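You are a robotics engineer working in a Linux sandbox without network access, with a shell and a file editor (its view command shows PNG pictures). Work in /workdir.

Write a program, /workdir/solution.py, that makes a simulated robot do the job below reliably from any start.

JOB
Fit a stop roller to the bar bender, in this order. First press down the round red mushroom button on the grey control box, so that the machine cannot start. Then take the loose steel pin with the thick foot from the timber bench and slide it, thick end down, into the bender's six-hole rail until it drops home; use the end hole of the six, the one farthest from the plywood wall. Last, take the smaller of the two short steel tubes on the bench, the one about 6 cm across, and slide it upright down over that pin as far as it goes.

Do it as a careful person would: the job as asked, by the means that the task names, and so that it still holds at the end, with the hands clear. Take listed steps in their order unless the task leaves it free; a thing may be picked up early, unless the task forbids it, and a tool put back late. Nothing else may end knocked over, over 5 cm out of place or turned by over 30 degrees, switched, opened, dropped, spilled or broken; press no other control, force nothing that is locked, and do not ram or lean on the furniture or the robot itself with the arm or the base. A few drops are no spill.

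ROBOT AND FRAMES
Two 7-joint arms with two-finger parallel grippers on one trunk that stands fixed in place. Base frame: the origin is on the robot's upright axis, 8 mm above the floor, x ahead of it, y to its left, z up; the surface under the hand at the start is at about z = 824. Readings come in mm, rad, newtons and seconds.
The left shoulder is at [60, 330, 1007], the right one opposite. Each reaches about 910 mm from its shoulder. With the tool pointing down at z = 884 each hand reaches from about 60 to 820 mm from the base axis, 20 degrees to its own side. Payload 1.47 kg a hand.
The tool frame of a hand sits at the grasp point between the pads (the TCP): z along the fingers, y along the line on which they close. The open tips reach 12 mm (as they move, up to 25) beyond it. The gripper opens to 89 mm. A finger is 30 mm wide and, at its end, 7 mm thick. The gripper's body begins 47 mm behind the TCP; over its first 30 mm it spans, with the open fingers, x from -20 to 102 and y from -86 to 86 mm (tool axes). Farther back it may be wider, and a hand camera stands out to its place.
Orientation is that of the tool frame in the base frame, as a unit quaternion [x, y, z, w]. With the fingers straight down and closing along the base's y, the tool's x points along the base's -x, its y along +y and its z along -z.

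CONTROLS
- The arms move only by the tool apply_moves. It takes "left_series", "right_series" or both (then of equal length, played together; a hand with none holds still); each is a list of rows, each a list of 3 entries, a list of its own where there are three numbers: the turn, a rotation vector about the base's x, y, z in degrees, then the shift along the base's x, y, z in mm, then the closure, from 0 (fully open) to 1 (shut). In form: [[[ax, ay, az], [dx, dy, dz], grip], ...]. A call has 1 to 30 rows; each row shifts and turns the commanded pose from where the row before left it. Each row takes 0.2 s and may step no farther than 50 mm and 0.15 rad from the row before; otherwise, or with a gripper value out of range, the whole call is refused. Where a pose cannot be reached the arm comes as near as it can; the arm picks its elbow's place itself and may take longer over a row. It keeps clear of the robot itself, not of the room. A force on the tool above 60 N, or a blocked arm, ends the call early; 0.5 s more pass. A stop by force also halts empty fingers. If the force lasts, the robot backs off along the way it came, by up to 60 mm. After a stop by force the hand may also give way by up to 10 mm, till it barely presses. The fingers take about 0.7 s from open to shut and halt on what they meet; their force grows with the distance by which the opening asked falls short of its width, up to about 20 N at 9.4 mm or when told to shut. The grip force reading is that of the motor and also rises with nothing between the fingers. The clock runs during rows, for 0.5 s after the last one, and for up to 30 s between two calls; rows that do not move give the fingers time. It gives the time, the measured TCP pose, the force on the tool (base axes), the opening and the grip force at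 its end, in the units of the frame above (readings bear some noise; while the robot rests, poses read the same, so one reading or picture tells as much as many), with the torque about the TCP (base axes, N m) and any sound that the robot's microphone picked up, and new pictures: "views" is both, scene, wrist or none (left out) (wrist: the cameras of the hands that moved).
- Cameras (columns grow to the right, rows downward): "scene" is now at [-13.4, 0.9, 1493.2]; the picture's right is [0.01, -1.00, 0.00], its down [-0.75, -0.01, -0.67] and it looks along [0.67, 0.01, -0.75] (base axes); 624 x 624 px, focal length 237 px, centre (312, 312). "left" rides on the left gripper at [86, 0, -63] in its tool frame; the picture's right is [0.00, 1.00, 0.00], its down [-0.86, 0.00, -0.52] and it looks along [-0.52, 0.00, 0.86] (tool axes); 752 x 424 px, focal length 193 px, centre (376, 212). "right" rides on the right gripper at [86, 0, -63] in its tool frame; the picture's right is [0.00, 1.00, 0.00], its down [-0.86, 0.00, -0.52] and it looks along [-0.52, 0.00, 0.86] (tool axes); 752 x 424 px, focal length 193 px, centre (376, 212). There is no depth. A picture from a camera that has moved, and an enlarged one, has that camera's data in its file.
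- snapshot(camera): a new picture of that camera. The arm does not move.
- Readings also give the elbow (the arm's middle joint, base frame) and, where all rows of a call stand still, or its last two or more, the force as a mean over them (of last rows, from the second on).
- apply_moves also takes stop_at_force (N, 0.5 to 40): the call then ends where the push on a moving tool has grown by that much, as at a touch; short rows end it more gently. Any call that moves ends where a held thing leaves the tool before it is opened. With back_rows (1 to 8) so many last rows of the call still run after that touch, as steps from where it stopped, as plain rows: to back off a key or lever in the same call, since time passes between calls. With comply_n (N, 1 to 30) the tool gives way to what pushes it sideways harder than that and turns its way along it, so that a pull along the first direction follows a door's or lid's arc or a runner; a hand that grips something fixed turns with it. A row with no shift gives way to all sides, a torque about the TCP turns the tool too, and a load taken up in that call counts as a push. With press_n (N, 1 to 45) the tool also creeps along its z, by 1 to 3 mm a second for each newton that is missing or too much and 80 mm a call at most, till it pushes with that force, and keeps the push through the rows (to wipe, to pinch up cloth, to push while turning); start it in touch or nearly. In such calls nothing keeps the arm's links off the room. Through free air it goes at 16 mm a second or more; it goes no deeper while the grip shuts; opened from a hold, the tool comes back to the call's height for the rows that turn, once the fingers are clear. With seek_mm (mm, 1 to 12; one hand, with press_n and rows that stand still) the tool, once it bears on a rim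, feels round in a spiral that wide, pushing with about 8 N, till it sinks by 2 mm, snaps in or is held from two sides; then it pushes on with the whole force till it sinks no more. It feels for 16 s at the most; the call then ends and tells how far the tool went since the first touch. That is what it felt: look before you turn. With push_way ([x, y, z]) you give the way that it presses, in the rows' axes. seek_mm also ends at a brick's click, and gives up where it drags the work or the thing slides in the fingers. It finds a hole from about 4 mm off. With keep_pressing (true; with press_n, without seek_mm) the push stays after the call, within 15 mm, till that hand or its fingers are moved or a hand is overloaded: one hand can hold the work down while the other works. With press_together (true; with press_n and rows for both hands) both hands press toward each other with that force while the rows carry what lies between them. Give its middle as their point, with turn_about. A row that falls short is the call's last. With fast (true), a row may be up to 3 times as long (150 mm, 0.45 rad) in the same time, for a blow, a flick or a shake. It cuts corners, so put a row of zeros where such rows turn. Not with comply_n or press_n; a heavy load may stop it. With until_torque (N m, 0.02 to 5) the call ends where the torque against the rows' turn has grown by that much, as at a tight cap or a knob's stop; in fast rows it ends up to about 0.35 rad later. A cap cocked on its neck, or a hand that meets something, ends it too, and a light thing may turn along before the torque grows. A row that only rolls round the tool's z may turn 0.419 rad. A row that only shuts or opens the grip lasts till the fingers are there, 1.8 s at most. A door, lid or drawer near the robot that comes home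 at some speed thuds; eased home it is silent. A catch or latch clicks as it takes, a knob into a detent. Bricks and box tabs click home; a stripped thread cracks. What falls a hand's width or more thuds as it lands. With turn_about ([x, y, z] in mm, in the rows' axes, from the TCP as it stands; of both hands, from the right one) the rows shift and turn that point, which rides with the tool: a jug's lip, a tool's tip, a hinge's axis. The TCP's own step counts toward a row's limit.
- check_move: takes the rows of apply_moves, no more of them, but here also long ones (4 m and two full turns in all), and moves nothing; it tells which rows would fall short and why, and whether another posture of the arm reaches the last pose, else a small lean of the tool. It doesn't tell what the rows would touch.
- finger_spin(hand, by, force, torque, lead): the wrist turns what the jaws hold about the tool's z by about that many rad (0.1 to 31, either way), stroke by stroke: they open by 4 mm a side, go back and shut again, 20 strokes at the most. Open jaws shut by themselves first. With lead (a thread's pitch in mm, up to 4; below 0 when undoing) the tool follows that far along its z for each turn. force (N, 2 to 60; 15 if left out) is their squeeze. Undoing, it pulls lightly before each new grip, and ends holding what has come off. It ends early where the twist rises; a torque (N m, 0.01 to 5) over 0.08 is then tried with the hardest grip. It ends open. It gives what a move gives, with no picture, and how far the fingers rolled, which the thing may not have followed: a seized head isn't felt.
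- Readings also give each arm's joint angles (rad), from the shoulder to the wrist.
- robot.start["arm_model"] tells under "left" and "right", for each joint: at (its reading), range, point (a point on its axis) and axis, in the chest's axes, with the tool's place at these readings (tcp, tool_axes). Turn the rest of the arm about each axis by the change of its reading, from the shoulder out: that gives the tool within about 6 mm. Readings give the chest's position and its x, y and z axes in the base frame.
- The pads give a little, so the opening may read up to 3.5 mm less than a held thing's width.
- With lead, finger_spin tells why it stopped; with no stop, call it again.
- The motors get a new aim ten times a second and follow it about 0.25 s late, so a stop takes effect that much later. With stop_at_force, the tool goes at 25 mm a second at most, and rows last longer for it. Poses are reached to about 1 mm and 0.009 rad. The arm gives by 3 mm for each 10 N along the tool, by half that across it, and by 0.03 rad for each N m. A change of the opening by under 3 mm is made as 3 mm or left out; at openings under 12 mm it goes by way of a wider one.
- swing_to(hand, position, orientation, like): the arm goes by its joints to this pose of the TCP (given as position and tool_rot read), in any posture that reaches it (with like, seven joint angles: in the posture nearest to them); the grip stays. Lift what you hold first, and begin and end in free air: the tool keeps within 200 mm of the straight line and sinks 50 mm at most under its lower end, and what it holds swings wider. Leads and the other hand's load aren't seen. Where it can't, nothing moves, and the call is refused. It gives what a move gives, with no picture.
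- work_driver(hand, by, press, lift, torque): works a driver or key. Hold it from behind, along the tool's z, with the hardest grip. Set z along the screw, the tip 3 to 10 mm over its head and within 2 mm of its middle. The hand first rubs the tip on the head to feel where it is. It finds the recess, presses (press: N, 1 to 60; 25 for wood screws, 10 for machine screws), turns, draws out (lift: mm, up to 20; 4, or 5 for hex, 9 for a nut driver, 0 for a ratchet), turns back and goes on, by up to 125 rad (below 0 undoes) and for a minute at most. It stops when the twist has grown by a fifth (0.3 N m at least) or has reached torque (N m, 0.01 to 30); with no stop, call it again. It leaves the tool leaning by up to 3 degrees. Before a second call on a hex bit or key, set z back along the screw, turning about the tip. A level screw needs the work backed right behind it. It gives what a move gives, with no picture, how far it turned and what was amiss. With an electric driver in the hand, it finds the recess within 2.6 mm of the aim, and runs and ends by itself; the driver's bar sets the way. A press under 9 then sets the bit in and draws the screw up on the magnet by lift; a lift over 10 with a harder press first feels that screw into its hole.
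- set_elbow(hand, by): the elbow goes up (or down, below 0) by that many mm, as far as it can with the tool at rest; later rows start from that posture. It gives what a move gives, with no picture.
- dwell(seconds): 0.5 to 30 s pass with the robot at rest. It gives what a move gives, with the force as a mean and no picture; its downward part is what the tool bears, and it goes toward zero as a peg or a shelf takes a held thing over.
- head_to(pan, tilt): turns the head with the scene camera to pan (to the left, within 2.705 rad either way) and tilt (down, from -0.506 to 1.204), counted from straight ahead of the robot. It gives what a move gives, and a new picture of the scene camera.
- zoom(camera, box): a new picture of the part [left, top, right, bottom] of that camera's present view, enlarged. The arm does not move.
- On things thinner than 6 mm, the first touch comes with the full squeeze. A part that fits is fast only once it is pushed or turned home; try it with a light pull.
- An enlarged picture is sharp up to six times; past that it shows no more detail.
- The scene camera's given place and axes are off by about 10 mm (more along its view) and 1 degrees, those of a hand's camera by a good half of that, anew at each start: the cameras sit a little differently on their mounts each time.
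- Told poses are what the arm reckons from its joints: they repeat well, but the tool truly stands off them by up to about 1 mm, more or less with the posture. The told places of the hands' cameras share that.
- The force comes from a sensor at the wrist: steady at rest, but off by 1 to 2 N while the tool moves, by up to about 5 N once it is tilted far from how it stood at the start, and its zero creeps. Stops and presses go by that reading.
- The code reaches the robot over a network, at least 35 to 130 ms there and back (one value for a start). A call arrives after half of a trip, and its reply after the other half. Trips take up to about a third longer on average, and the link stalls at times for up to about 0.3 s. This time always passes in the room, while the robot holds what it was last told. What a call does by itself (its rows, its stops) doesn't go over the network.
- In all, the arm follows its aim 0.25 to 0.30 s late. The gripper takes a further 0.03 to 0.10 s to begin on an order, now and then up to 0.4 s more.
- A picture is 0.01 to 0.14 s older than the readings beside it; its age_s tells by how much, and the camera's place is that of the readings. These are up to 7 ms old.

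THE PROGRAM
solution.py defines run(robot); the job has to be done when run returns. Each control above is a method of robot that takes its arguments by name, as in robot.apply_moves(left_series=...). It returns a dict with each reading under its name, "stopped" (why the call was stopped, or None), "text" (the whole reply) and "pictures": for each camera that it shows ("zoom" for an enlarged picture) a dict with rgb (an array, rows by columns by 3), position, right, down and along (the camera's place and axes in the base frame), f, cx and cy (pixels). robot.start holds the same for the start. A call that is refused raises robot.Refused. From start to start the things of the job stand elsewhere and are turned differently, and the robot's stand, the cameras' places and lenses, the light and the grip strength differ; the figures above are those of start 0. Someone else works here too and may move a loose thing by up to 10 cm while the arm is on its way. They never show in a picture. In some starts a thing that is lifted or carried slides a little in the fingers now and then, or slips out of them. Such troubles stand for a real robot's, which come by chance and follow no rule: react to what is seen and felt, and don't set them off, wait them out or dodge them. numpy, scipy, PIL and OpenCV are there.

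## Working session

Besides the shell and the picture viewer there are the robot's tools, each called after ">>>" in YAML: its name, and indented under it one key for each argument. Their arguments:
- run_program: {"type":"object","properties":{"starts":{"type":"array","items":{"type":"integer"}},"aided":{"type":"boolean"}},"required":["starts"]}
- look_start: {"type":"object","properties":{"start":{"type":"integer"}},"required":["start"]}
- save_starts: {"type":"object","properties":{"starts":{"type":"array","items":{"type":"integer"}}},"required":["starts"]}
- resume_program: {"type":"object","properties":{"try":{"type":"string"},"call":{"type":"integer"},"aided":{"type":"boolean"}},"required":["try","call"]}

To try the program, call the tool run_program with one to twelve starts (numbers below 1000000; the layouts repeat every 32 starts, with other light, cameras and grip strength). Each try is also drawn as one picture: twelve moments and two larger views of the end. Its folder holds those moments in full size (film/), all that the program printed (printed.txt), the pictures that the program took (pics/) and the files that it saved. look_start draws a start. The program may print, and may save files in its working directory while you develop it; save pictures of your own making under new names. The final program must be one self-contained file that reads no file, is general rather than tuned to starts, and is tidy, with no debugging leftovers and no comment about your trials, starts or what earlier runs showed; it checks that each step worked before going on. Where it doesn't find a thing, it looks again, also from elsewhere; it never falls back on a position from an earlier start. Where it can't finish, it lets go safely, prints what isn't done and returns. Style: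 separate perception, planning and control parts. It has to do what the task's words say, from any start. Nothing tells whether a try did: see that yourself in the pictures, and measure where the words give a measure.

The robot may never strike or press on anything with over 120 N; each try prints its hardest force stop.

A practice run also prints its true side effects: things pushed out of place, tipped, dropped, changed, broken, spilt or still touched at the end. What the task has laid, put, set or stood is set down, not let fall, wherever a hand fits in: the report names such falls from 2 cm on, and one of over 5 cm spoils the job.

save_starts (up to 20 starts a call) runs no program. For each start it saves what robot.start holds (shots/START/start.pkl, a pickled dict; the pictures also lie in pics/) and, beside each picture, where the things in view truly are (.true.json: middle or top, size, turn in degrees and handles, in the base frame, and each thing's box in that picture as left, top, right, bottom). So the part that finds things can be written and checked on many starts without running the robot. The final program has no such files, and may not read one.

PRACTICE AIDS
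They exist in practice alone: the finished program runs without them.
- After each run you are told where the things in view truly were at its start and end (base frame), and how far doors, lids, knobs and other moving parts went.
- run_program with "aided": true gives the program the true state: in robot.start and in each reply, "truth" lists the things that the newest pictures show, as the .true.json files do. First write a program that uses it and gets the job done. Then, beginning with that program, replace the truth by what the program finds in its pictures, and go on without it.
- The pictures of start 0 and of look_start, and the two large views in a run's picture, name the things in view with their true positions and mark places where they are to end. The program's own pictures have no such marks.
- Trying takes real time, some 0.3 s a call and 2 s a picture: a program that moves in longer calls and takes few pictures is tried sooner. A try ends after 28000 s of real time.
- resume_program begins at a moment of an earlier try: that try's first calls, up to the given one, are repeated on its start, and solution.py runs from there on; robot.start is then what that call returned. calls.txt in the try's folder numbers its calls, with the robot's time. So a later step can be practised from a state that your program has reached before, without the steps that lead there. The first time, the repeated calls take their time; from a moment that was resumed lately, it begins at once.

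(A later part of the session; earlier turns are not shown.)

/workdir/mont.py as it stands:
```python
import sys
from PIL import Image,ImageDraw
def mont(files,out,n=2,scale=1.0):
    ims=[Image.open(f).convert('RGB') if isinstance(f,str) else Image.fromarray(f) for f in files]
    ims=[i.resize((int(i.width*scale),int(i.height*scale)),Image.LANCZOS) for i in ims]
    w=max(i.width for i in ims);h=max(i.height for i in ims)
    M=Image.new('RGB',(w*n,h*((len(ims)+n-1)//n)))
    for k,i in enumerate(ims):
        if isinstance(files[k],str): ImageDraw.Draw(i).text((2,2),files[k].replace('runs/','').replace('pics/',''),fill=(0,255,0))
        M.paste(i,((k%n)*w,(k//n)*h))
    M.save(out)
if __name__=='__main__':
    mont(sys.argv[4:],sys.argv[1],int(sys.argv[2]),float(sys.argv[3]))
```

>>> run_program:
  starts: [28,29,30,31,246306,478620,614587,179442,889694,473277,976136,740338]

```text
start 28: the program ran to its end; ended at 242 s after 99 calls; force stops 0; side effects: none; picture: runs/054_start28/film.png
truly, at the start (base frame, mm): emergency stop middle [723.0, -304.0, 950.0], slid to 0.0 (shut 0.0, open 8.0); spare stop pin middle [445.0, 30.0, 900.0], turned -173.0 degrees; small roller bush middle [597.0, -27.0, 867.0], turned -20.0 degrees
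truly, at the end (base frame, mm): emergency stop middle [723.0, -304.0, 942.0], slid to 8.0 (shut 0.0, open 8.0); spare stop pin middle [517.0, 338.0, 868.0], turned -173.0 degrees; first pin rail hole top [517.0, 339.0, 808.0], turned 3.0 degrees; small roller bush middle [517.0, 338.0, 893.0], turned -20.0 degrees; large open stirrup leg middle [376.0, 510.0, 899.0], turned to 0.0 degrees (shut 0.0, open 50.0); large open stirrup leg middle [376.0, 511.0, 887.0], turned to 0.0 degrees (shut 0.0, open 50.0); rusty large open stirrup leg middle [377.0, 509.0, 875.0], turned to 0.0 degrees (shut 0.0, open 50.0); large open stirrup leg middle [376.0, 512.0, 863.0], turned to -0.0 degrees (shut 0.0, open 50.0); lump of scale middle [360.0, 603.0, 797.0], turned 4.0 degrees; lump of scale middle [355.0, 571.0, 797.0], turned 98.0 degrees; lump of scale middle [366.0, 540.0, 797.0], turned 133.0 degrees; lump of scale middle [365.0, 476.0, 797.0], turned 159.0 degrees
truly, parts that move: emergency stop slides from 0 (shut) to 8 (open) mm: 0 at the start, 0 to 8 on the way, 8 at the end; large open stirrup leg turns from 0 (shut) to 50 (open) degrees: 0 at the start, 0 to 0 on the way, 0 at the end; large open stirrup leg turns from 0 (shut) to 50 (open) degrees: 0 at the start, 0 to 0 on the way, 0 at the end; rusty large open stirrup leg turns from 0 (shut) to 50 (open) degrees: 0 at the start, 0 to 0 on the way, 0 at the end; large open stirrup leg turns from 0 (shut) to 50 (open) degrees: -0 at the start, -0 to -0 on the way, -0 at the end; bending disc turns from 0 (shut) to 180 (open) degrees: 47.5 at the start, 47.5 to 47.5 on the way, 47.5 at the end; large open stirrup inner bend turns from 0 (shut) to 50 (open) degrees: 0 at the start, 0 to 0 on the way, 0 at the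 end; large open stirrup inner bend turns from 0 (shut) to 50 (open) degrees: 0 at the start, 0 to 0 on the way, 0 at the end
The pin is home, 49 mm down.
The tube is home, 61 mm down.

start 29: the program ran to its end; ended at 246 s after 99 calls; force stops 0; side effects: none; picture: runs/054_start29/film.png
truly, at the start (base frame, mm): emergency stop middle [751.0, -249.0, 950.0], slid to 0.0 (shut 0.0, open 8.0); spare stop pin middle [719.0, 173.0, 900.0], turned 44.0 degrees; first pin rail hole top [542.0, 392.0, 808.0], turned 3.0 degrees; small roller bush middle [577.0, -185.0, 867.0], turned 47.0 degrees
truly, at the end (base frame, mm): emergency stop middle [751.0, -249.0, 942.0], slid to 8.0 (shut 0.0, open 8.0); spare stop pin middle [542.0, 393.0, 868.0], turned 44.0 degrees; first pin rail hole top [542.0, 392.0, 808.0], turned 3.0 degrees; small roller bush middle [543.0, 393.0, 893.0], turned 48.0 degrees; large open stirrup leg middle [399.0, 563.0, 899.0], turned to 0.0 degrees (shut 0.0, open 50.0); large open stirrup leg middle [399.0, 564.0, 887.0], turned to 0.0 degrees (shut 0.0, open 50.0); rusty large open stirrup leg middle [400.0, 561.0, 875.0], turned to 0.0 degrees (shut 0.0, open 50.0); large open stirrup leg middle [399.0, 564.0, 863.0], turned to -0.0 degrees (shut 0.0, open 50.0); lump of scale middle [378.0, 622.0, 797.0], turned -82.0 degrees; lump of scale middle [382.0, 656.0, 797.0], turned 4.0 degrees; lump of scale middle [389.0, 593.0, 797.0], turned 133.0 degrees; lump of scale middle [389.0, 528.0, 797.0], turned 160.0 degrees
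truly, parts that move: emergency stop slides from 0 (shut) to 8 (open) mm: 0 at the start, 0 to 8 on the way, 8 at the end; large open stirrup leg turns from 0 (shut) to 50 (open) degrees: 0 at the start, 0 to 0 on the way, 0 at the end; large open stirrup leg turns from 0 (shut) to 50 (open) degrees: 0 at the start, 0 to 0 on the way, 0 at the end; rusty large open stirrup leg turns from 0 (shut) to 50 (open) degrees: 0 at the start, 0 to 0 on the way, 0 at the end; large open stirrup leg turns from 0 (shut) to 50 (open) degrees: -0 at the start, -0 to -0 on the way, -0 at the end; bending disc turns from 0 (shut) to 180 (open) degrees: 47.5 at the start, 47.5 to 47.5 on the way, 47.5 at the end; large open stirrup inner bend turns from 0 (shut) to 50 (open) degrees: 0 at the start, 0 to 0 on the way, 0 at the end; large open stirrup inner bend turns from 0 (shut) to 50 (open) degrees: 0 at the start, 0 to 0 on the way, 0 at the end
The pin is home, 50 mm down.
The tube is home, 63 mm down.

start 30: the program ran to its end; ended at 239 s after 98 calls; force stops 0; side effects: none; picture: runs/054_start30/film.png
truly, at the start (base frame, mm): emergency stop middle [761.0, -251.0, 938.0], slid to 0.0 (shut 0.0, open 8.0); spare stop pin middle [457.0, 143.0, 888.0], turned 147.0 degrees; small roller bush middle [445.0, -6.0, 855.0], turned -26.0 degrees
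truly, at the end (base frame, mm): emergency stop middle [761.0, -251.0, 930.0], slid to 8.0 (shut 0.0, open 8.0); spare stop pin middle [511.0, 377.0, 856.0], turned 148.0 degrees; first pin rail hole top [511.0, 376.0, 796.0], turned 7.0 degrees; small roller bush middle [512.0, 376.0, 881.0], turned -26.0 degrees; large open stirrup leg middle [359.0, 538.0, 888.0], turned to 0.0 degrees (shut 0.0, open 50.0); large open stirrup leg middle [358.0, 538.0, 876.0], turned to 0.0 degrees (shut 0.0, open 50.0); rusty large open stirrup leg middle [359.0, 536.0, 864.0], turned to 0.0 degrees (shut 0.0, open 50.0); large open stirrup leg middle [358.0, 539.0, 852.0], turned to -0.0 degrees (shut 0.0, open 50.0); lump of scale middle [336.0, 629.0, 786.0], turned 8.0 degrees; lump of scale middle [334.0, 597.0, 786.0], turned 102.0 degrees; lump of scale middle [346.0, 567.0, 785.0], turned 137.0 degrees
truly, parts that move: emergency stop slides from 0 (shut) to 8 (open) mm: 0 at the start, 0 to 8 on the way, 8 at the end; large open stirrup leg turns from 0 (shut) to 50 (open) degrees: 0 at the start, 0 to 0 on the way, 0 at the end; large open stirrup leg turns from 0 (shut) to 50 (open) degrees: 0 at the start, 0 to 0 on the way, 0 at the end; rusty large open stirrup leg turns from 0 (shut) to 50 (open) degrees: 0 at the start, 0 to 0 on the way, 0 at the end; large open stirrup leg turns from 0 (shut) to 50 (open) degrees: -0 at the start, -0 to -0 on the way, -0 at the end; bending disc turns from 0 (shut) to 180 (open) degrees: 47.5 at the start, 47.5 to 47.5 on the way, 47.5 at the end; large open stirrup inner bend turns from 0 (shut) to 50 (open) degrees: 0 at the start, 0 to 0 on the way, 0 at the end; large open stirrup inner bend turns from 0 (shut) to 50 (open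) degrees: 0 at the start, 0 to 0 on the way, 0 at the end
The pin is home, 48 mm down.
The tube is home, 62 mm down.

start 31: the program ran to its end; ended at 249 s after 99 calls; force stops 0; side effects: none; picture: runs/054_start31/film.png
truly, at the start (base frame, mm): emergency stop middle [720.0, -338.0, 938.0], slid to 0.0 (shut 0.0, open 8.0); spare stop pin middle [433.0, 83.0, 887.0], turned 2.0 degrees; small roller bush middle [380.0, -113.0, 855.0], turned -19.0 degrees
truly, at the end (base frame, mm): emergency stop middle [720.0, -338.0, 930.0], slid to 8.0 (shut 0.0, open 8.0); spare stop pin middle [521.0, 307.0, 855.0], turned -1.0 degrees; first pin rail hole top [521.0, 307.0, 796.0], turned 2.0 degrees; small roller bush middle [520.0, 307.0, 881.0], turned -18.0 degrees; large open stirrup leg middle [381.0, 480.0, 887.0], turned to -0.0 degrees (shut 0.0, open 50.0); large open stirrup leg middle [381.0, 481.0, 875.0], turned to 0.0 degrees (shut 0.0, open 50.0); rusty large open stirrup leg middle [382.0, 479.0, 863.0], turned to 0.0 degrees (shut 0.0, open 50.0); large open stirrup leg middle [381.0, 481.0, 851.0], turned to -0.0 degrees (shut 0.0, open 50.0); lump of scale middle [366.0, 573.0, 785.0], turned 3.0 degrees; lump of scale middle [361.0, 541.0, 785.0], turned 97.0 degrees; lump of scale middle [370.0, 509.0, 785.0], turned 132.0 degrees
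truly, parts that move: emergency stop slides from 0 (shut) to 8 (open) mm: 0 at the start, 0 to 8 on the way, 8 at the end; large open stirrup leg turns from 0 (shut) to 50 (open) degrees: -0 at the start, -0 to -0 on the way, -0 at the end; large open stirrup leg turns from 0 (shut) to 50 (open) degrees: 0 at the start, 0 to 0 on the way, 0 at the end; rusty large open stirrup leg turns from 0 (shut) to 50 (open) degrees: 0 at the start, 0 to 0 on the way, 0 at the end; large open stirrup leg turns from 0 (shut) to 50 (open) degrees: -0 at the start, -0 to -0 on the way, -0 at the end; bending disc turns from 0 (shut) to 180 (open) degrees: 47.5 at the start, 47.5 to 47.5 on the way, 47.5 at the end; large open stirrup inner bend turns from 0 (shut) to 50 (open) degrees: 0 at the start, 0 to 0 on the way, 0 at the end; large open stirrup inner bend turns from 0 (shut) to 50 (open) degrees: 0 at the start, 0 to 0 on the way, 0 at the end
The pin is home, 50 mm down.
The tube is home, 62 mm down.

start 246306: the program ran to its end; ended at 296 s after 129 calls; force stops 0; side effects: none; picture: runs/054_start246306/film.png
truly, at the start (base frame, mm): emergency stop middle [712.0, -277.0, 937.0], slid to 0.0 (shut 0.0, open 8.0); spare stop pin middle [376.0, 98.0, 887.0], turned 140.0 degrees; first pin rail hole top [511.0, 368.0, 795.0], turned 2.0 degrees; small roller bush middle [488.0, -189.0, 854.0], turned 20.0 degrees
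truly, at the end (base frame, mm): emergency stop middle [712.0, -277.0, 929.0], slid to 8.0 (shut 0.0, open 8.0); spare stop pin middle [512.0, 368.0, 855.0], turned 145.0 degrees; first pin rail hole top [511.0, 368.0, 795.0], turned 2.0 degrees; small roller bush middle [513.0, 368.0, 880.0], turned 23.0 degrees; large open stirrup leg middle [372.0, 540.0, 887.0], turned to 0.0 degrees (shut 0.0, open 50.0); large open stirrup leg middle [371.0, 541.0, 875.0], turned to -0.0 degrees (shut 0.0, open 50.0); rusty large open stirrup leg middle [372.0, 539.0, 863.0], turned to 0.0 degrees (shut 0.0, open 50.0); large open stirrup leg middle [371.0, 542.0, 851.0], turned to -0.0 degrees (shut 0.0, open 50.0); lump of scale middle [351.0, 600.0, 785.0], turned -83.0 degrees; lump of scale middle [356.0, 633.0, 784.0], turned 3.0 degrees; lump of scale middle [361.0, 570.0, 784.0], turned 132.0 degrees
truly, parts that move: emergency stop slides from 0 (shut) to 8 (open) mm: 0 at the start, 0 to 8 on the way, 8 at the end; large open stirrup leg turns from 0 (shut) to 50 (open) degrees: 0 at the start, 0 to 0 on the way, 0 at the end; large open stirrup leg turns from 0 (shut) to 50 (open) degrees: -0 at the start, -0 to -0 on the way, -0 at the end; rusty large open stirrup leg turns from 0 (shut) to 50 (open) degrees: 0 at the start, 0 to 0 on the way, 0 at the end; large open stirrup leg turns from 0 (shut) to 50 (open) degrees: -0 at the start, -0 to -0 on the way, -0 at the end; bending disc turns from 0 (shut) to 180 (open) degrees: 47.5 at the start, 47.5 to 47.5 on the way, 47.5 at the end; large open stirrup inner bend turns from 0 (shut) to 50 (open) degrees: 0 at the start, 0 to 0 on the way, 0 at the end; large open stirrup inner bend turns from 0 (shut) to 50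 (open) degrees: 0 at the start, 0 to 0 on the way, 0 at the end
The pin is home, 50 mm down.
The tube slid in the fingers; taking it afresh.
The tube is home, 63 mm down.

start 478620: the program ran to its end; ended at 279 s after 117 calls; force stops 0; side effects: none; picture: runs/054_start478620/film.png
truly, at the start (base frame, mm): emergency stop middle [723.0, -304.0, 950.0], slid to 0.0 (shut 0.0, open 8.0); spare stop pin middle [445.0, 30.0, 900.0], turned -173.0 degrees; first pin rail hole top [517.0, 339.0, 808.0], turned 3.0 degrees; small roller bush middle [597.0, -27.0, 867.0], turned -20.0 degrees
truly, at the end (base frame, mm): emergency stop middle [723.0, -304.0, 942.0], slid to 8.0 (shut 0.0, open 8.0); spare stop pin middle [518.0, 339.0, 868.0], turned -170.0 degrees; first pin rail hole top [517.0, 339.0, 808.0], turned 3.0 degrees; small roller bush middle [518.0, 339.0, 893.0], turned -18.0 degrees; large open stirrup leg middle [376.0, 510.0, 899.0], turned to 0.0 degrees (shut 0.0, open 50.0); large open stirrup leg middle [376.0, 511.0, 887.0], turned to 0.0 degrees (shut 0.0, open 50.0); rusty large open stirrup leg middle [377.0, 509.0, 875.0], turned to 0.0 degrees (shut 0.0, open 50.0); large open stirrup leg middle [376.0, 512.0, 863.0], turned to -0.0 degrees (shut 0.0, open 50.0); lump of scale middle [360.0, 603.0, 797.0], turned 4.0 degrees; lump of scale middle [355.0, 571.0, 797.0], turned 98.0 degrees; lump of scale middle [366.0, 540.0, 797.0], turned 133.0 degrees; lump of scale middle [365.0, 476.0, 797.0], turned 159.0 degrees
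truly, parts that move: emergency stop slides from 0 (shut) to 8 (open) mm: 0 at the start, 0 to 8 on the way, 8 at the end; large open stirrup leg turns from 0 (shut) to 50 (open) degrees: 0 at the start, 0 to 0 on the way, 0 at the end; large open stirrup leg turns from 0 (shut) to 50 (open) degrees: 0 at the start, 0 to 0 on the way, 0 at the end; rusty large open stirrup leg turns from 0 (shut) to 50 (open) degrees: 0 at the start, 0 to 0 on the way, 0 at the end; large open stirrup leg turns from 0 (shut) to 50 (open) degrees: -0 at the start, -0 to -0 on the way, -0 at the end; bending disc turns from 0 (shut) to 180 (open) degrees: 47.5 at the start, 47.5 to 47.5 on the way, 47.5 at the end; large open stirrup inner bend turns from 0 (shut) to 50 (open) degrees: 0 at the start, 0 to 0 on the way, 0 at the end; large open stirrup inner bend turns from 0 (shut) to 50 (open) degrees: 0 at the start, 0 to 0 on the way, 0 at the end
The pin slid in the fingers; taking it afresh.
The pin is home, 50 mm down.
The tube is home, 63 mm down.

start 614587: the program ran to its end; ended at 256 s after 99 calls; force stops 0; side effects: none; picture: runs/054_start614587/film.png
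truly, at the start (base frame, mm): emergency stop middle [712.0, -251.0, 940.0], slid to 0.0 (shut 0.0, open 8.0); spare stop pin middle [341.0, 69.0, 890.0], turned 97.0 degrees; first pin rail hole top [511.0, 393.0, 798.0], turned 2.0 degrees; small roller bush middle [455.0, -123.0, 858.0], turned -46.0 degrees
truly, at the end (base frame, mm): emergency stop middle [712.0, -251.0, 932.0], slid to 8.0 (shut 0.0, open 8.0); spare stop pin middle [511.0, 393.0, 858.0], turned 98.0 degrees; first pin rail hole top [511.0, 393.0, 798.0], turned 2.0 degrees; small roller bush middle [511.0, 392.0, 884.0], turned -46.0 degrees; large open stirrup leg middle [371.0, 565.0, 890.0], turned to 0.0 degrees (shut 0.0, open 50.0); large open stirrup leg middle [371.0, 566.0, 878.0], turned to 0.0 degrees (shut 0.0, open 50.0); rusty large open stirrup leg middle [372.0, 564.0, 866.0], turned to 0.0 degrees (shut 0.0, open 50.0); large open stirrup leg middle [371.0, 567.0, 854.0], turned to -0.0 degrees (shut 0.0, open 50.0); lump of scale middle [351.0, 627.0, 788.0], turned 97.0 degrees; lump of scale middle [356.0, 659.0, 787.0], turned 3.0 degrees; lump of scale middle [361.0, 596.0, 787.0], turned 133.0 degrees
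truly, parts that move: emergency stop slides from 0 (shut) to 8 (open) mm: 0 at the start, 0 to 8 on the way, 8 at the end; large open stirrup leg turns from 0 (shut) to 50 (open) degrees: 0 at the start, 0 to 0 on the way, 0 at the end; large open stirrup leg turns from 0 (shut) to 50 (open) degrees: 0 at the start, 0 to 0 on the way, 0 at the end; rusty large open stirrup leg turns from 0 (shut) to 50 (open) degrees: 0 at the start, 0 to 0 on the way, 0 at the end; large open stirrup leg turns from 0 (shut) to 50 (open) degrees: -0 at the start, -0 to -0 on the way, -0 at the end; bending disc turns from 0 (shut) to 180 (open) degrees: 47.5 at the start, 47.5 to 47.5 on the way, 47.5 at the end; large open stirrup inner bend turns from 0 (shut) to 50 (open) degrees: 0 at the start, 0 to 0 on the way, 0 at the end; large open stirrup inner bend turns from 0 (shut) to 50 (open) degrees: 0 at the start, 0 to 0 on the way, 0 at the end
The pin is home, 49 mm down.
The tube is home, 61 mm down.

start 179442: the program ran to its end; ended at 262 s after 103 calls; force stops 0; side effects: none; picture: runs/054_start179442/film.png
truly, at the start (base frame, mm): emergency stop middle [660.0, -363.0, 944.0], slid to 0.0 (shut 0.0, open 8.0); spare stop pin middle [419.0, -134.0, 894.0], turned -144.0 degrees; first pin rail hole top [532.0, 300.0, 802.0], turned -4.0 degrees; small roller bush middle [485.0, -224.0, 863.0], turned 6.0 degrees
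truly, at the end (base frame, mm): emergency stop middle [660.0, -363.0, 936.0], slid to 8.0 (shut 0.0, open 8.0); spare stop pin middle [532.0, 301.0, 862.0], turned -146.0 degrees; first pin rail hole top [532.0, 300.0, 802.0], turned -4.0 degrees; small roller bush middle [532.0, 301.0, 889.0], turned 6.0 degrees; large open stirrup leg middle [412.0, 486.0, 893.0], turned to 0.0 degrees (shut 0.0, open 50.0); large open stirrup leg middle [412.0, 487.0, 881.0], turned to 0.0 degrees (shut 0.0, open 50.0); rusty large open stirrup leg middle [412.0, 485.0, 869.0], turned to 0.0 degrees (shut 0.0, open 50.0); large open stirrup leg middle [412.0, 488.0, 857.0], turned to -0.0 degrees (shut 0.0, open 50.0); lump of scale middle [406.0, 581.0, 791.0], turned -3.0 degrees; lump of scale middle [399.0, 549.0, 792.0], turned 91.0 degrees
truly, parts that move: emergency stop slides from 0 (shut) to 8 (open) mm: 0 at the start, 0 to 8 on the way, 8 at the end; large open stirrup leg turns from 0 (shut) to 50 (open) degrees: 0 at the start, 0 to 0 on the way, 0 at the end; large open stirrup leg turns from 0 (shut) to 50 (open) degrees: 0 at the start, 0 to 0 on the way, 0 at the end; rusty large open stirrup leg turns from 0 (shut) to 50 (open) degrees: 0 at the start, 0 to 0 on the way, 0 at the end; large open stirrup leg turns from 0 (shut) to 50 (open) degrees: -0 at the start, -0 to -0 on the way, -0 at the end; large open stirrup inner bend turns from 0 (shut) to 50 (open) degrees: 0 at the start, 0 to 0 on the way, 0 at the end; large open stirrup inner bend turns from 0 (shut) to 50 (open) degrees: 0 at the start, 0 to 0 on the way, 0 at the end; rusty large open stirrup inner bend turns from 0 (shut) to 50 (open) degrees: 0 at the start, 0 to 0 on the way, 0 at the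 end
The pin is home, 50 mm down.
The tube is home, 62 mm down.

start 889694: the program ran to its end; ended at 285 s after 125 calls; force stops 0; side effects: none; picture: runs/054_start889694/film.png
truly, at the start (base frame, mm): emergency stop middle [761.0, -251.0, 938.0], slid to 0.0 (shut 0.0, open 8.0); spare stop pin middle [457.0, 143.0, 888.0], turned 147.0 degrees; small roller bush middle [445.0, -6.0, 855.0], turned -26.0 degrees
truly, at the end (base frame, mm): emergency stop middle [761.0, -251.0, 930.0], slid to 8.0 (shut 0.0, open 8.0); spare stop pin middle [511.0, 376.0, 856.0], turned 149.0 degrees; first pin rail hole top [511.0, 376.0, 796.0], turned 7.0 degrees; small roller bush middle [511.0, 375.0, 881.0], turned -25.0 degrees; large open stirrup leg middle [359.0, 538.0, 888.0], turned to 0.0 degrees (shut 0.0, open 50.0); large open stirrup leg middle [358.0, 538.0, 876.0], turned to 0.0 degrees (shut 0.0, open 50.0); rusty large open stirrup leg middle [359.0, 536.0, 864.0], turned to 0.0 degrees (shut 0.0, open 50.0); large open stirrup leg middle [358.0, 539.0, 852.0], turned to -0.0 degrees (shut 0.0, open 50.0); lump of scale middle [336.0, 629.0, 786.0], turned 8.0 degrees; lump of scale middle [334.0, 597.0, 786.0], turned 102.0 degrees; lump of scale middle [346.0, 567.0, 785.0], turned 137.0 degrees
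truly, parts that move: emergency stop slides from 0 (shut) to 8 (open) mm: 0 at the start, 0 to 8 on the way, 8 at the end; large open stirrup leg turns from 0 (shut) to 50 (open) degrees: 0 at the start, 0 to 0 on the way, 0 at the end; large open stirrup leg turns from 0 (shut) to 50 (open) degrees: 0 at the start, 0 to 0 on the way, 0 at the end; rusty large open stirrup leg turns from 0 (shut) to 50 (open) degrees: 0 at the start, 0 to 0 on the way, 0 at the end; large open stirrup leg turns from 0 (shut) to 50 (open) degrees: -0 at the start, -0 to -0 on the way, -0 at the end; bending disc turns from 0 (shut) to 180 (open) degrees: 47.5 at the start, 47.5 to 47.5 on the way, 47.5 at the end; large open stirrup inner bend turns from 0 (shut) to 50 (open) degrees: 0 at the start, 0 to 0 on the way, 0 at the end; large open stirrup inner bend turns from 0 (shut) to 50 (open) degrees: 0 at the start, 0 to 0 on the way, 0 at the end
The pin slid in the fingers; taking it afresh.
The pin is home, 52 mm down.
The tube is home, 63 mm down.

start 473277: the program ran to its end; ended at 268 s after 104 calls; force stops 0; side effects: none; picture: runs/054_start473277/film.png
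truly, at the start (base frame, mm): emergency stop middle [751.0, -249.0, 950.0], slid to 0.0 (shut 0.0, open 8.0); spare stop pin middle [719.0, 173.0, 900.0], turned 44.0 degrees; first pin rail hole top [542.0, 392.0, 808.0], turned 3.0 degrees; small roller bush middle [577.0, -185.0, 867.0], turned 47.0 degrees
truly, at the end (base frame, mm): emergency stop middle [751.0, -249.0, 942.0], slid to 8.0 (shut 0.0, open 8.0); spare stop pin middle [541.0, 393.0, 868.0], turned 42.0 degrees; first pin rail hole top [542.0, 392.0, 808.0], turned 3.0 degrees; small roller bush middle [542.0, 393.0, 893.0], turned 48.0 degrees; large open stirrup leg middle [399.0, 564.0, 899.0], turned to 0.0 degrees (shut 0.0, open 50.0); large open stirrup leg middle [399.0, 564.0, 887.0], turned to 0.0 degrees (shut 0.0, open 50.0); rusty large open stirrup leg middle [399.0, 562.0, 875.0], turned to 0.0 degrees (shut 0.0, open 50.0); large open stirrup leg middle [399.0, 564.0, 863.0], turned to -0.0 degrees (shut 0.0, open 50.0); lump of scale middle [378.0, 622.0, 797.0], turned -82.0 degrees; lump of scale middle [382.0, 656.0, 797.0], turned 4.0 degrees; lump of scale middle [389.0, 593.0, 797.0], turned 133.0 degrees; lump of scale middle [389.0, 528.0, 797.0], turned 160.0 degrees
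truly, parts that move: emergency stop slides from 0 (shut) to 8 (open) mm: 0 at the start, 0 to 8 on the way, 8 at the end; large open stirrup leg turns from 0 (shut) to 50 (open) degrees: 0 at the start, 0 to 0 on the way, 0 at the end; large open stirrup leg turns from 0 (shut) to 50 (open) degrees: 0 at the start, 0 to 0 on the way, 0 at the end; rusty large open stirrup leg turns from 0 (shut) to 50 (open) degrees: 0 at the start, 0 to 0 on the way, 0 at the end; large open stirrup leg turns from 0 (shut) to 50 (open) degrees: -0 at the start, -0 to -0 on the way, -0 at the end; bending disc turns from 0 (shut) to 180 (open) degrees: 47.5 at the start, 47.5 to 47.5 on the way, 47.5 at the end; large open stirrup inner bend turns from 0 (shut) to 50 (open) degrees: 0 at the start, 0 to 0 on the way, 0 at the end; large open stirrup inner bend turns from 0 (shut) to 50 (open) degrees: 0 at the start, 0 to 0 on the way, 0 at the end
The pin is home, 50 mm down.
The tube is home, 64 mm down.

start 976136: the program ran to its end; ended at 255 s after 102 calls; force stops 1, the hardest at 60 N; side effects: none; picture: runs/054_start976136/film.png
truly, at the start (base frame, mm): emergency stop middle [721.0, -200.0, 939.0], slid to 0.0 (shut 0.0, open 8.0); spare stop pin middle [505.0, 86.0, 889.0], turned -33.0 degrees; first pin rail hole top [476.0, 429.0, 797.0], turned 6.0 degrees; small roller bush middle [434.0, -12.0, 856.0], turned -73.0 degrees
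truly, at the end (base frame, mm): emergency stop middle [721.0, -200.0, 931.0], slid to 8.0 (shut 0.0, open 8.0); spare stop pin middle [477.0, 428.0, 857.0], turned -35.0 degrees; first pin rail hole top [476.0, 429.0, 797.0], turned 6.0 degrees; small roller bush middle [477.0, 428.0, 882.0], turned -72.0 degrees; large open stirrup leg middle [325.0, 591.0, 888.0], turned to 0.0 degrees (shut 0.0, open 50.0); large open stirrup leg middle [325.0, 592.0, 876.0], turned to 0.0 degrees (shut 0.0, open 50.0); rusty large open stirrup leg middle [326.0, 590.0, 864.0], turned to 0.0 degrees (shut 0.0, open 50.0); large open stirrup leg middle [325.0, 593.0, 852.0], turned to -0.0 degrees (shut 0.0, open 50.0); lump of scale middle [300.0, 651.0, 787.0], turned 101.0 degrees; lump of scale middle [303.0, 683.0, 786.0], turned 7.0 degrees; lump of scale middle [313.0, 620.0, 786.0], turned 137.0 degrees; lump of scale middle [316.0, 556.0, 786.0], turned 163.0 degrees
truly, parts that move: emergency stop slides from 0 (shut) to 8 (open) mm: 0 at the start, 0 to 8 on the way, 8 at the end; large open stirrup leg turns from 0 (shut) to 50 (open) degrees: 0 at the start, 0 to 0 on the way, 0 at the end; large open stirrup leg turns from 0 (shut) to 50 (open) degrees: 0 at the start, 0 to 0 on the way, 0 at the end; rusty large open stirrup leg turns from 0 (shut) to 50 (open) degrees: 0 at the start, 0 to 0 on the way, 0 at the end; large open stirrup leg turns from 0 (shut) to 50 (open) degrees: -0 at the start, -0 to -0 on the way, -0 at the end; bending disc turns from 0 (shut) to 180 (open) degrees: 47.5 at the start, 47.5 to 47.5 on the way, 47.5 at the end; large open stirrup inner bend turns from 0 (shut) to 50 (open) degrees: 0 at the start, 0 to 0 on the way, 0 at the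 end; large open stirrup inner bend turns from 0 (shut) to 50 (open) degrees: 0 at the start, 0 to 0 on the way, 0 at the end
The pin is home, 53 mm down.
The tube is home, 64 mm down.

start 740338: the program ran to its end; ended at 319 s after 139 calls; force stops 0; side effects: none; picture: runs/054_start740338/film.png
truly, at the start (base frame, mm): emergency stop middle [660.0, -363.0, 944.0], slid to 0.0 (shut 0.0, open 8.0); spare stop pin middle [419.0, -134.0, 894.0], turned -144.0 degrees; first pin rail hole top [532.0, 300.0, 802.0], turned -4.0 degrees; small roller bush middle [485.0, -224.0, 863.0], turned 6.0 degrees
truly, at the end (base frame, mm): emergency stop middle [660.0, -363.0, 936.0], slid to 8.0 (shut 0.0, open 8.0); spare stop pin middle [532.0, 300.0, 862.0], turned -147.0 degrees; first pin rail hole top [532.0, 300.0, 802.0], turned -4.0 degrees; small roller bush middle [532.0, 300.0, 889.0], turned 5.0 degrees; large open stirrup leg middle [412.0, 486.0, 893.0], turned to 0.0 degrees (shut 0.0, open 50.0); large open stirrup leg middle [412.0, 487.0, 881.0], turned to 0.0 degrees (shut 0.0, open 50.0); rusty large open stirrup leg middle [412.0, 485.0, 869.0], turned to 0.0 degrees (shut 0.0, open 50.0); large open stirrup leg middle [412.0, 488.0, 857.0], turned to -0.0 degrees (shut 0.0, open 50.0); lump of scale middle [406.0, 581.0, 791.0], turned -3.0 degrees; lump of scale middle [399.0, 549.0, 792.0], turned 91.0 degrees
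truly, parts that move: emergency stop slides from 0 (shut) to 8 (open) mm: 0 at the start, 0 to 8 on the way, 8 at the end; large open stirrup leg turns from 0 (shut) to 50 (open) degrees: 0 at the start, 0 to 0 on the way, 0 at the end; large open stirrup leg turns from 0 (shut) to 50 (open) degrees: 0 at the start, 0 to 0 on the way, 0 at the end; rusty large open stirrup leg turns from 0 (shut) to 50 (open) degrees: 0 at the start, 0 to 0 on the way, 0 at the end; large open stirrup leg turns from 0 (shut) to 50 (open) degrees: -0 at the start, -0 to -0 on the way, -0 at the end; large open stirrup inner bend turns from 0 (shut) to 50 (open) degrees: 0 at the start, 0 to 0 on the way, 0 at the end; large open stirrup inner bend turns from 0 (shut) to 50 (open) degrees: 0 at the start, 0 to 0 on the way, 0 at the end; rusty large open stirrup inner bend turns from 0 (shut) to 50 (open) degrees: 0 at the start, 0 to 0 on the way, 0 at the end
The pin slid in the fingers; taking it afresh.
The pin slid in the fingers; taking it afresh.
The pin is home, 50 mm down.
The tube is home, 63 mm down.
```

```bash
cd /workdir && cmp solution.py runs/054_start28/solution.py && echo same; sed -n 34,48p runs/054_start976136/calls.txt | cut -c1-160; grep -il "60 N" -r runs/054_start976136 --include=*.txt --include=*.json; python3 - <<'EOF'
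import glob
from mont import mont
mont([sorted(glob.glob(d+'/pics/*zoom.png'))[-1] for d in sorted(glob.glob('runs/054_start*'))],'m54.png',3,0.5)
EOF
```

```text
same
34 111.8 s apply_moves
35 113.9 s apply_moves
36 114.9 s apply_moves
37 116.6 s apply_moves
38 119.3 s apply_moves
39 120.3 s apply_moves
40 122.8 s apply_moves
41 124.5 s apply_moves
42 129.0 s apply_moves
43 133.8 s apply_moves
44 133.9 s zoom
45 135.3 s apply_moves
46 135.3 s zoom
47 137.6 s apply_moves
48 139.4 s swing_to
```

View /workdir/m54.png

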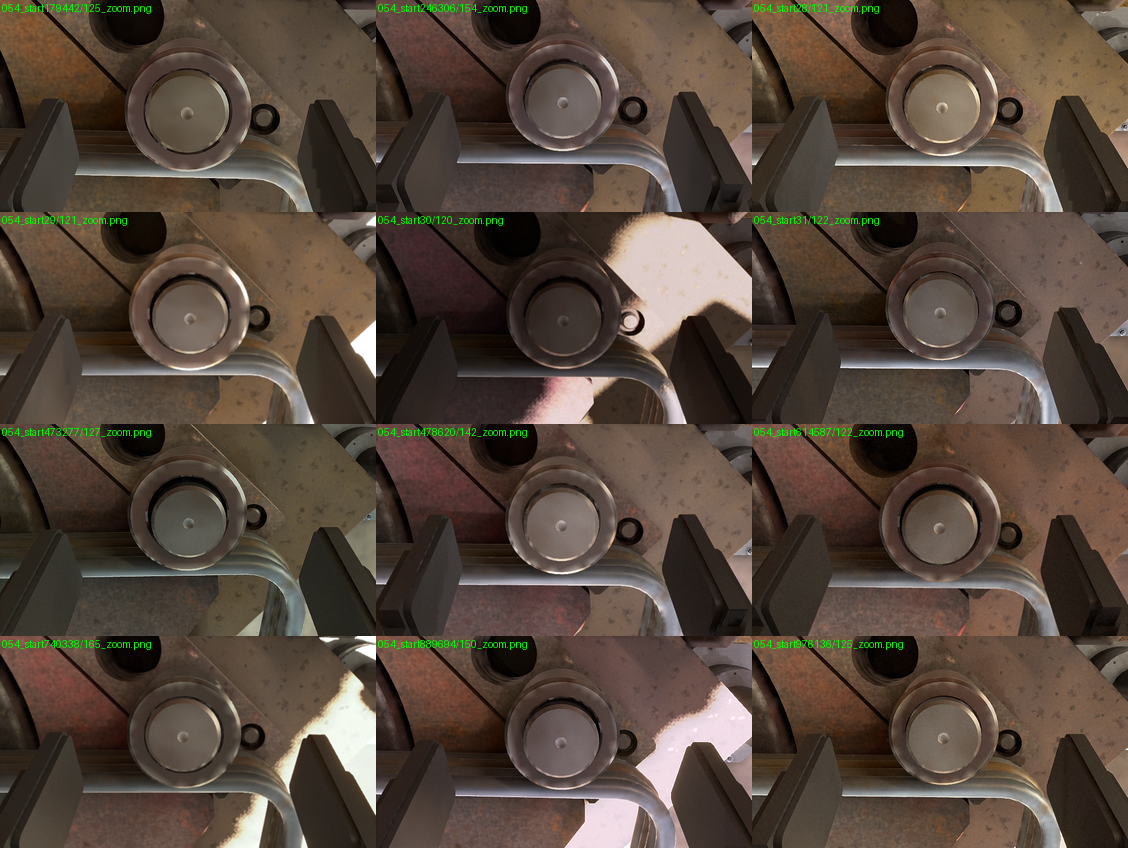

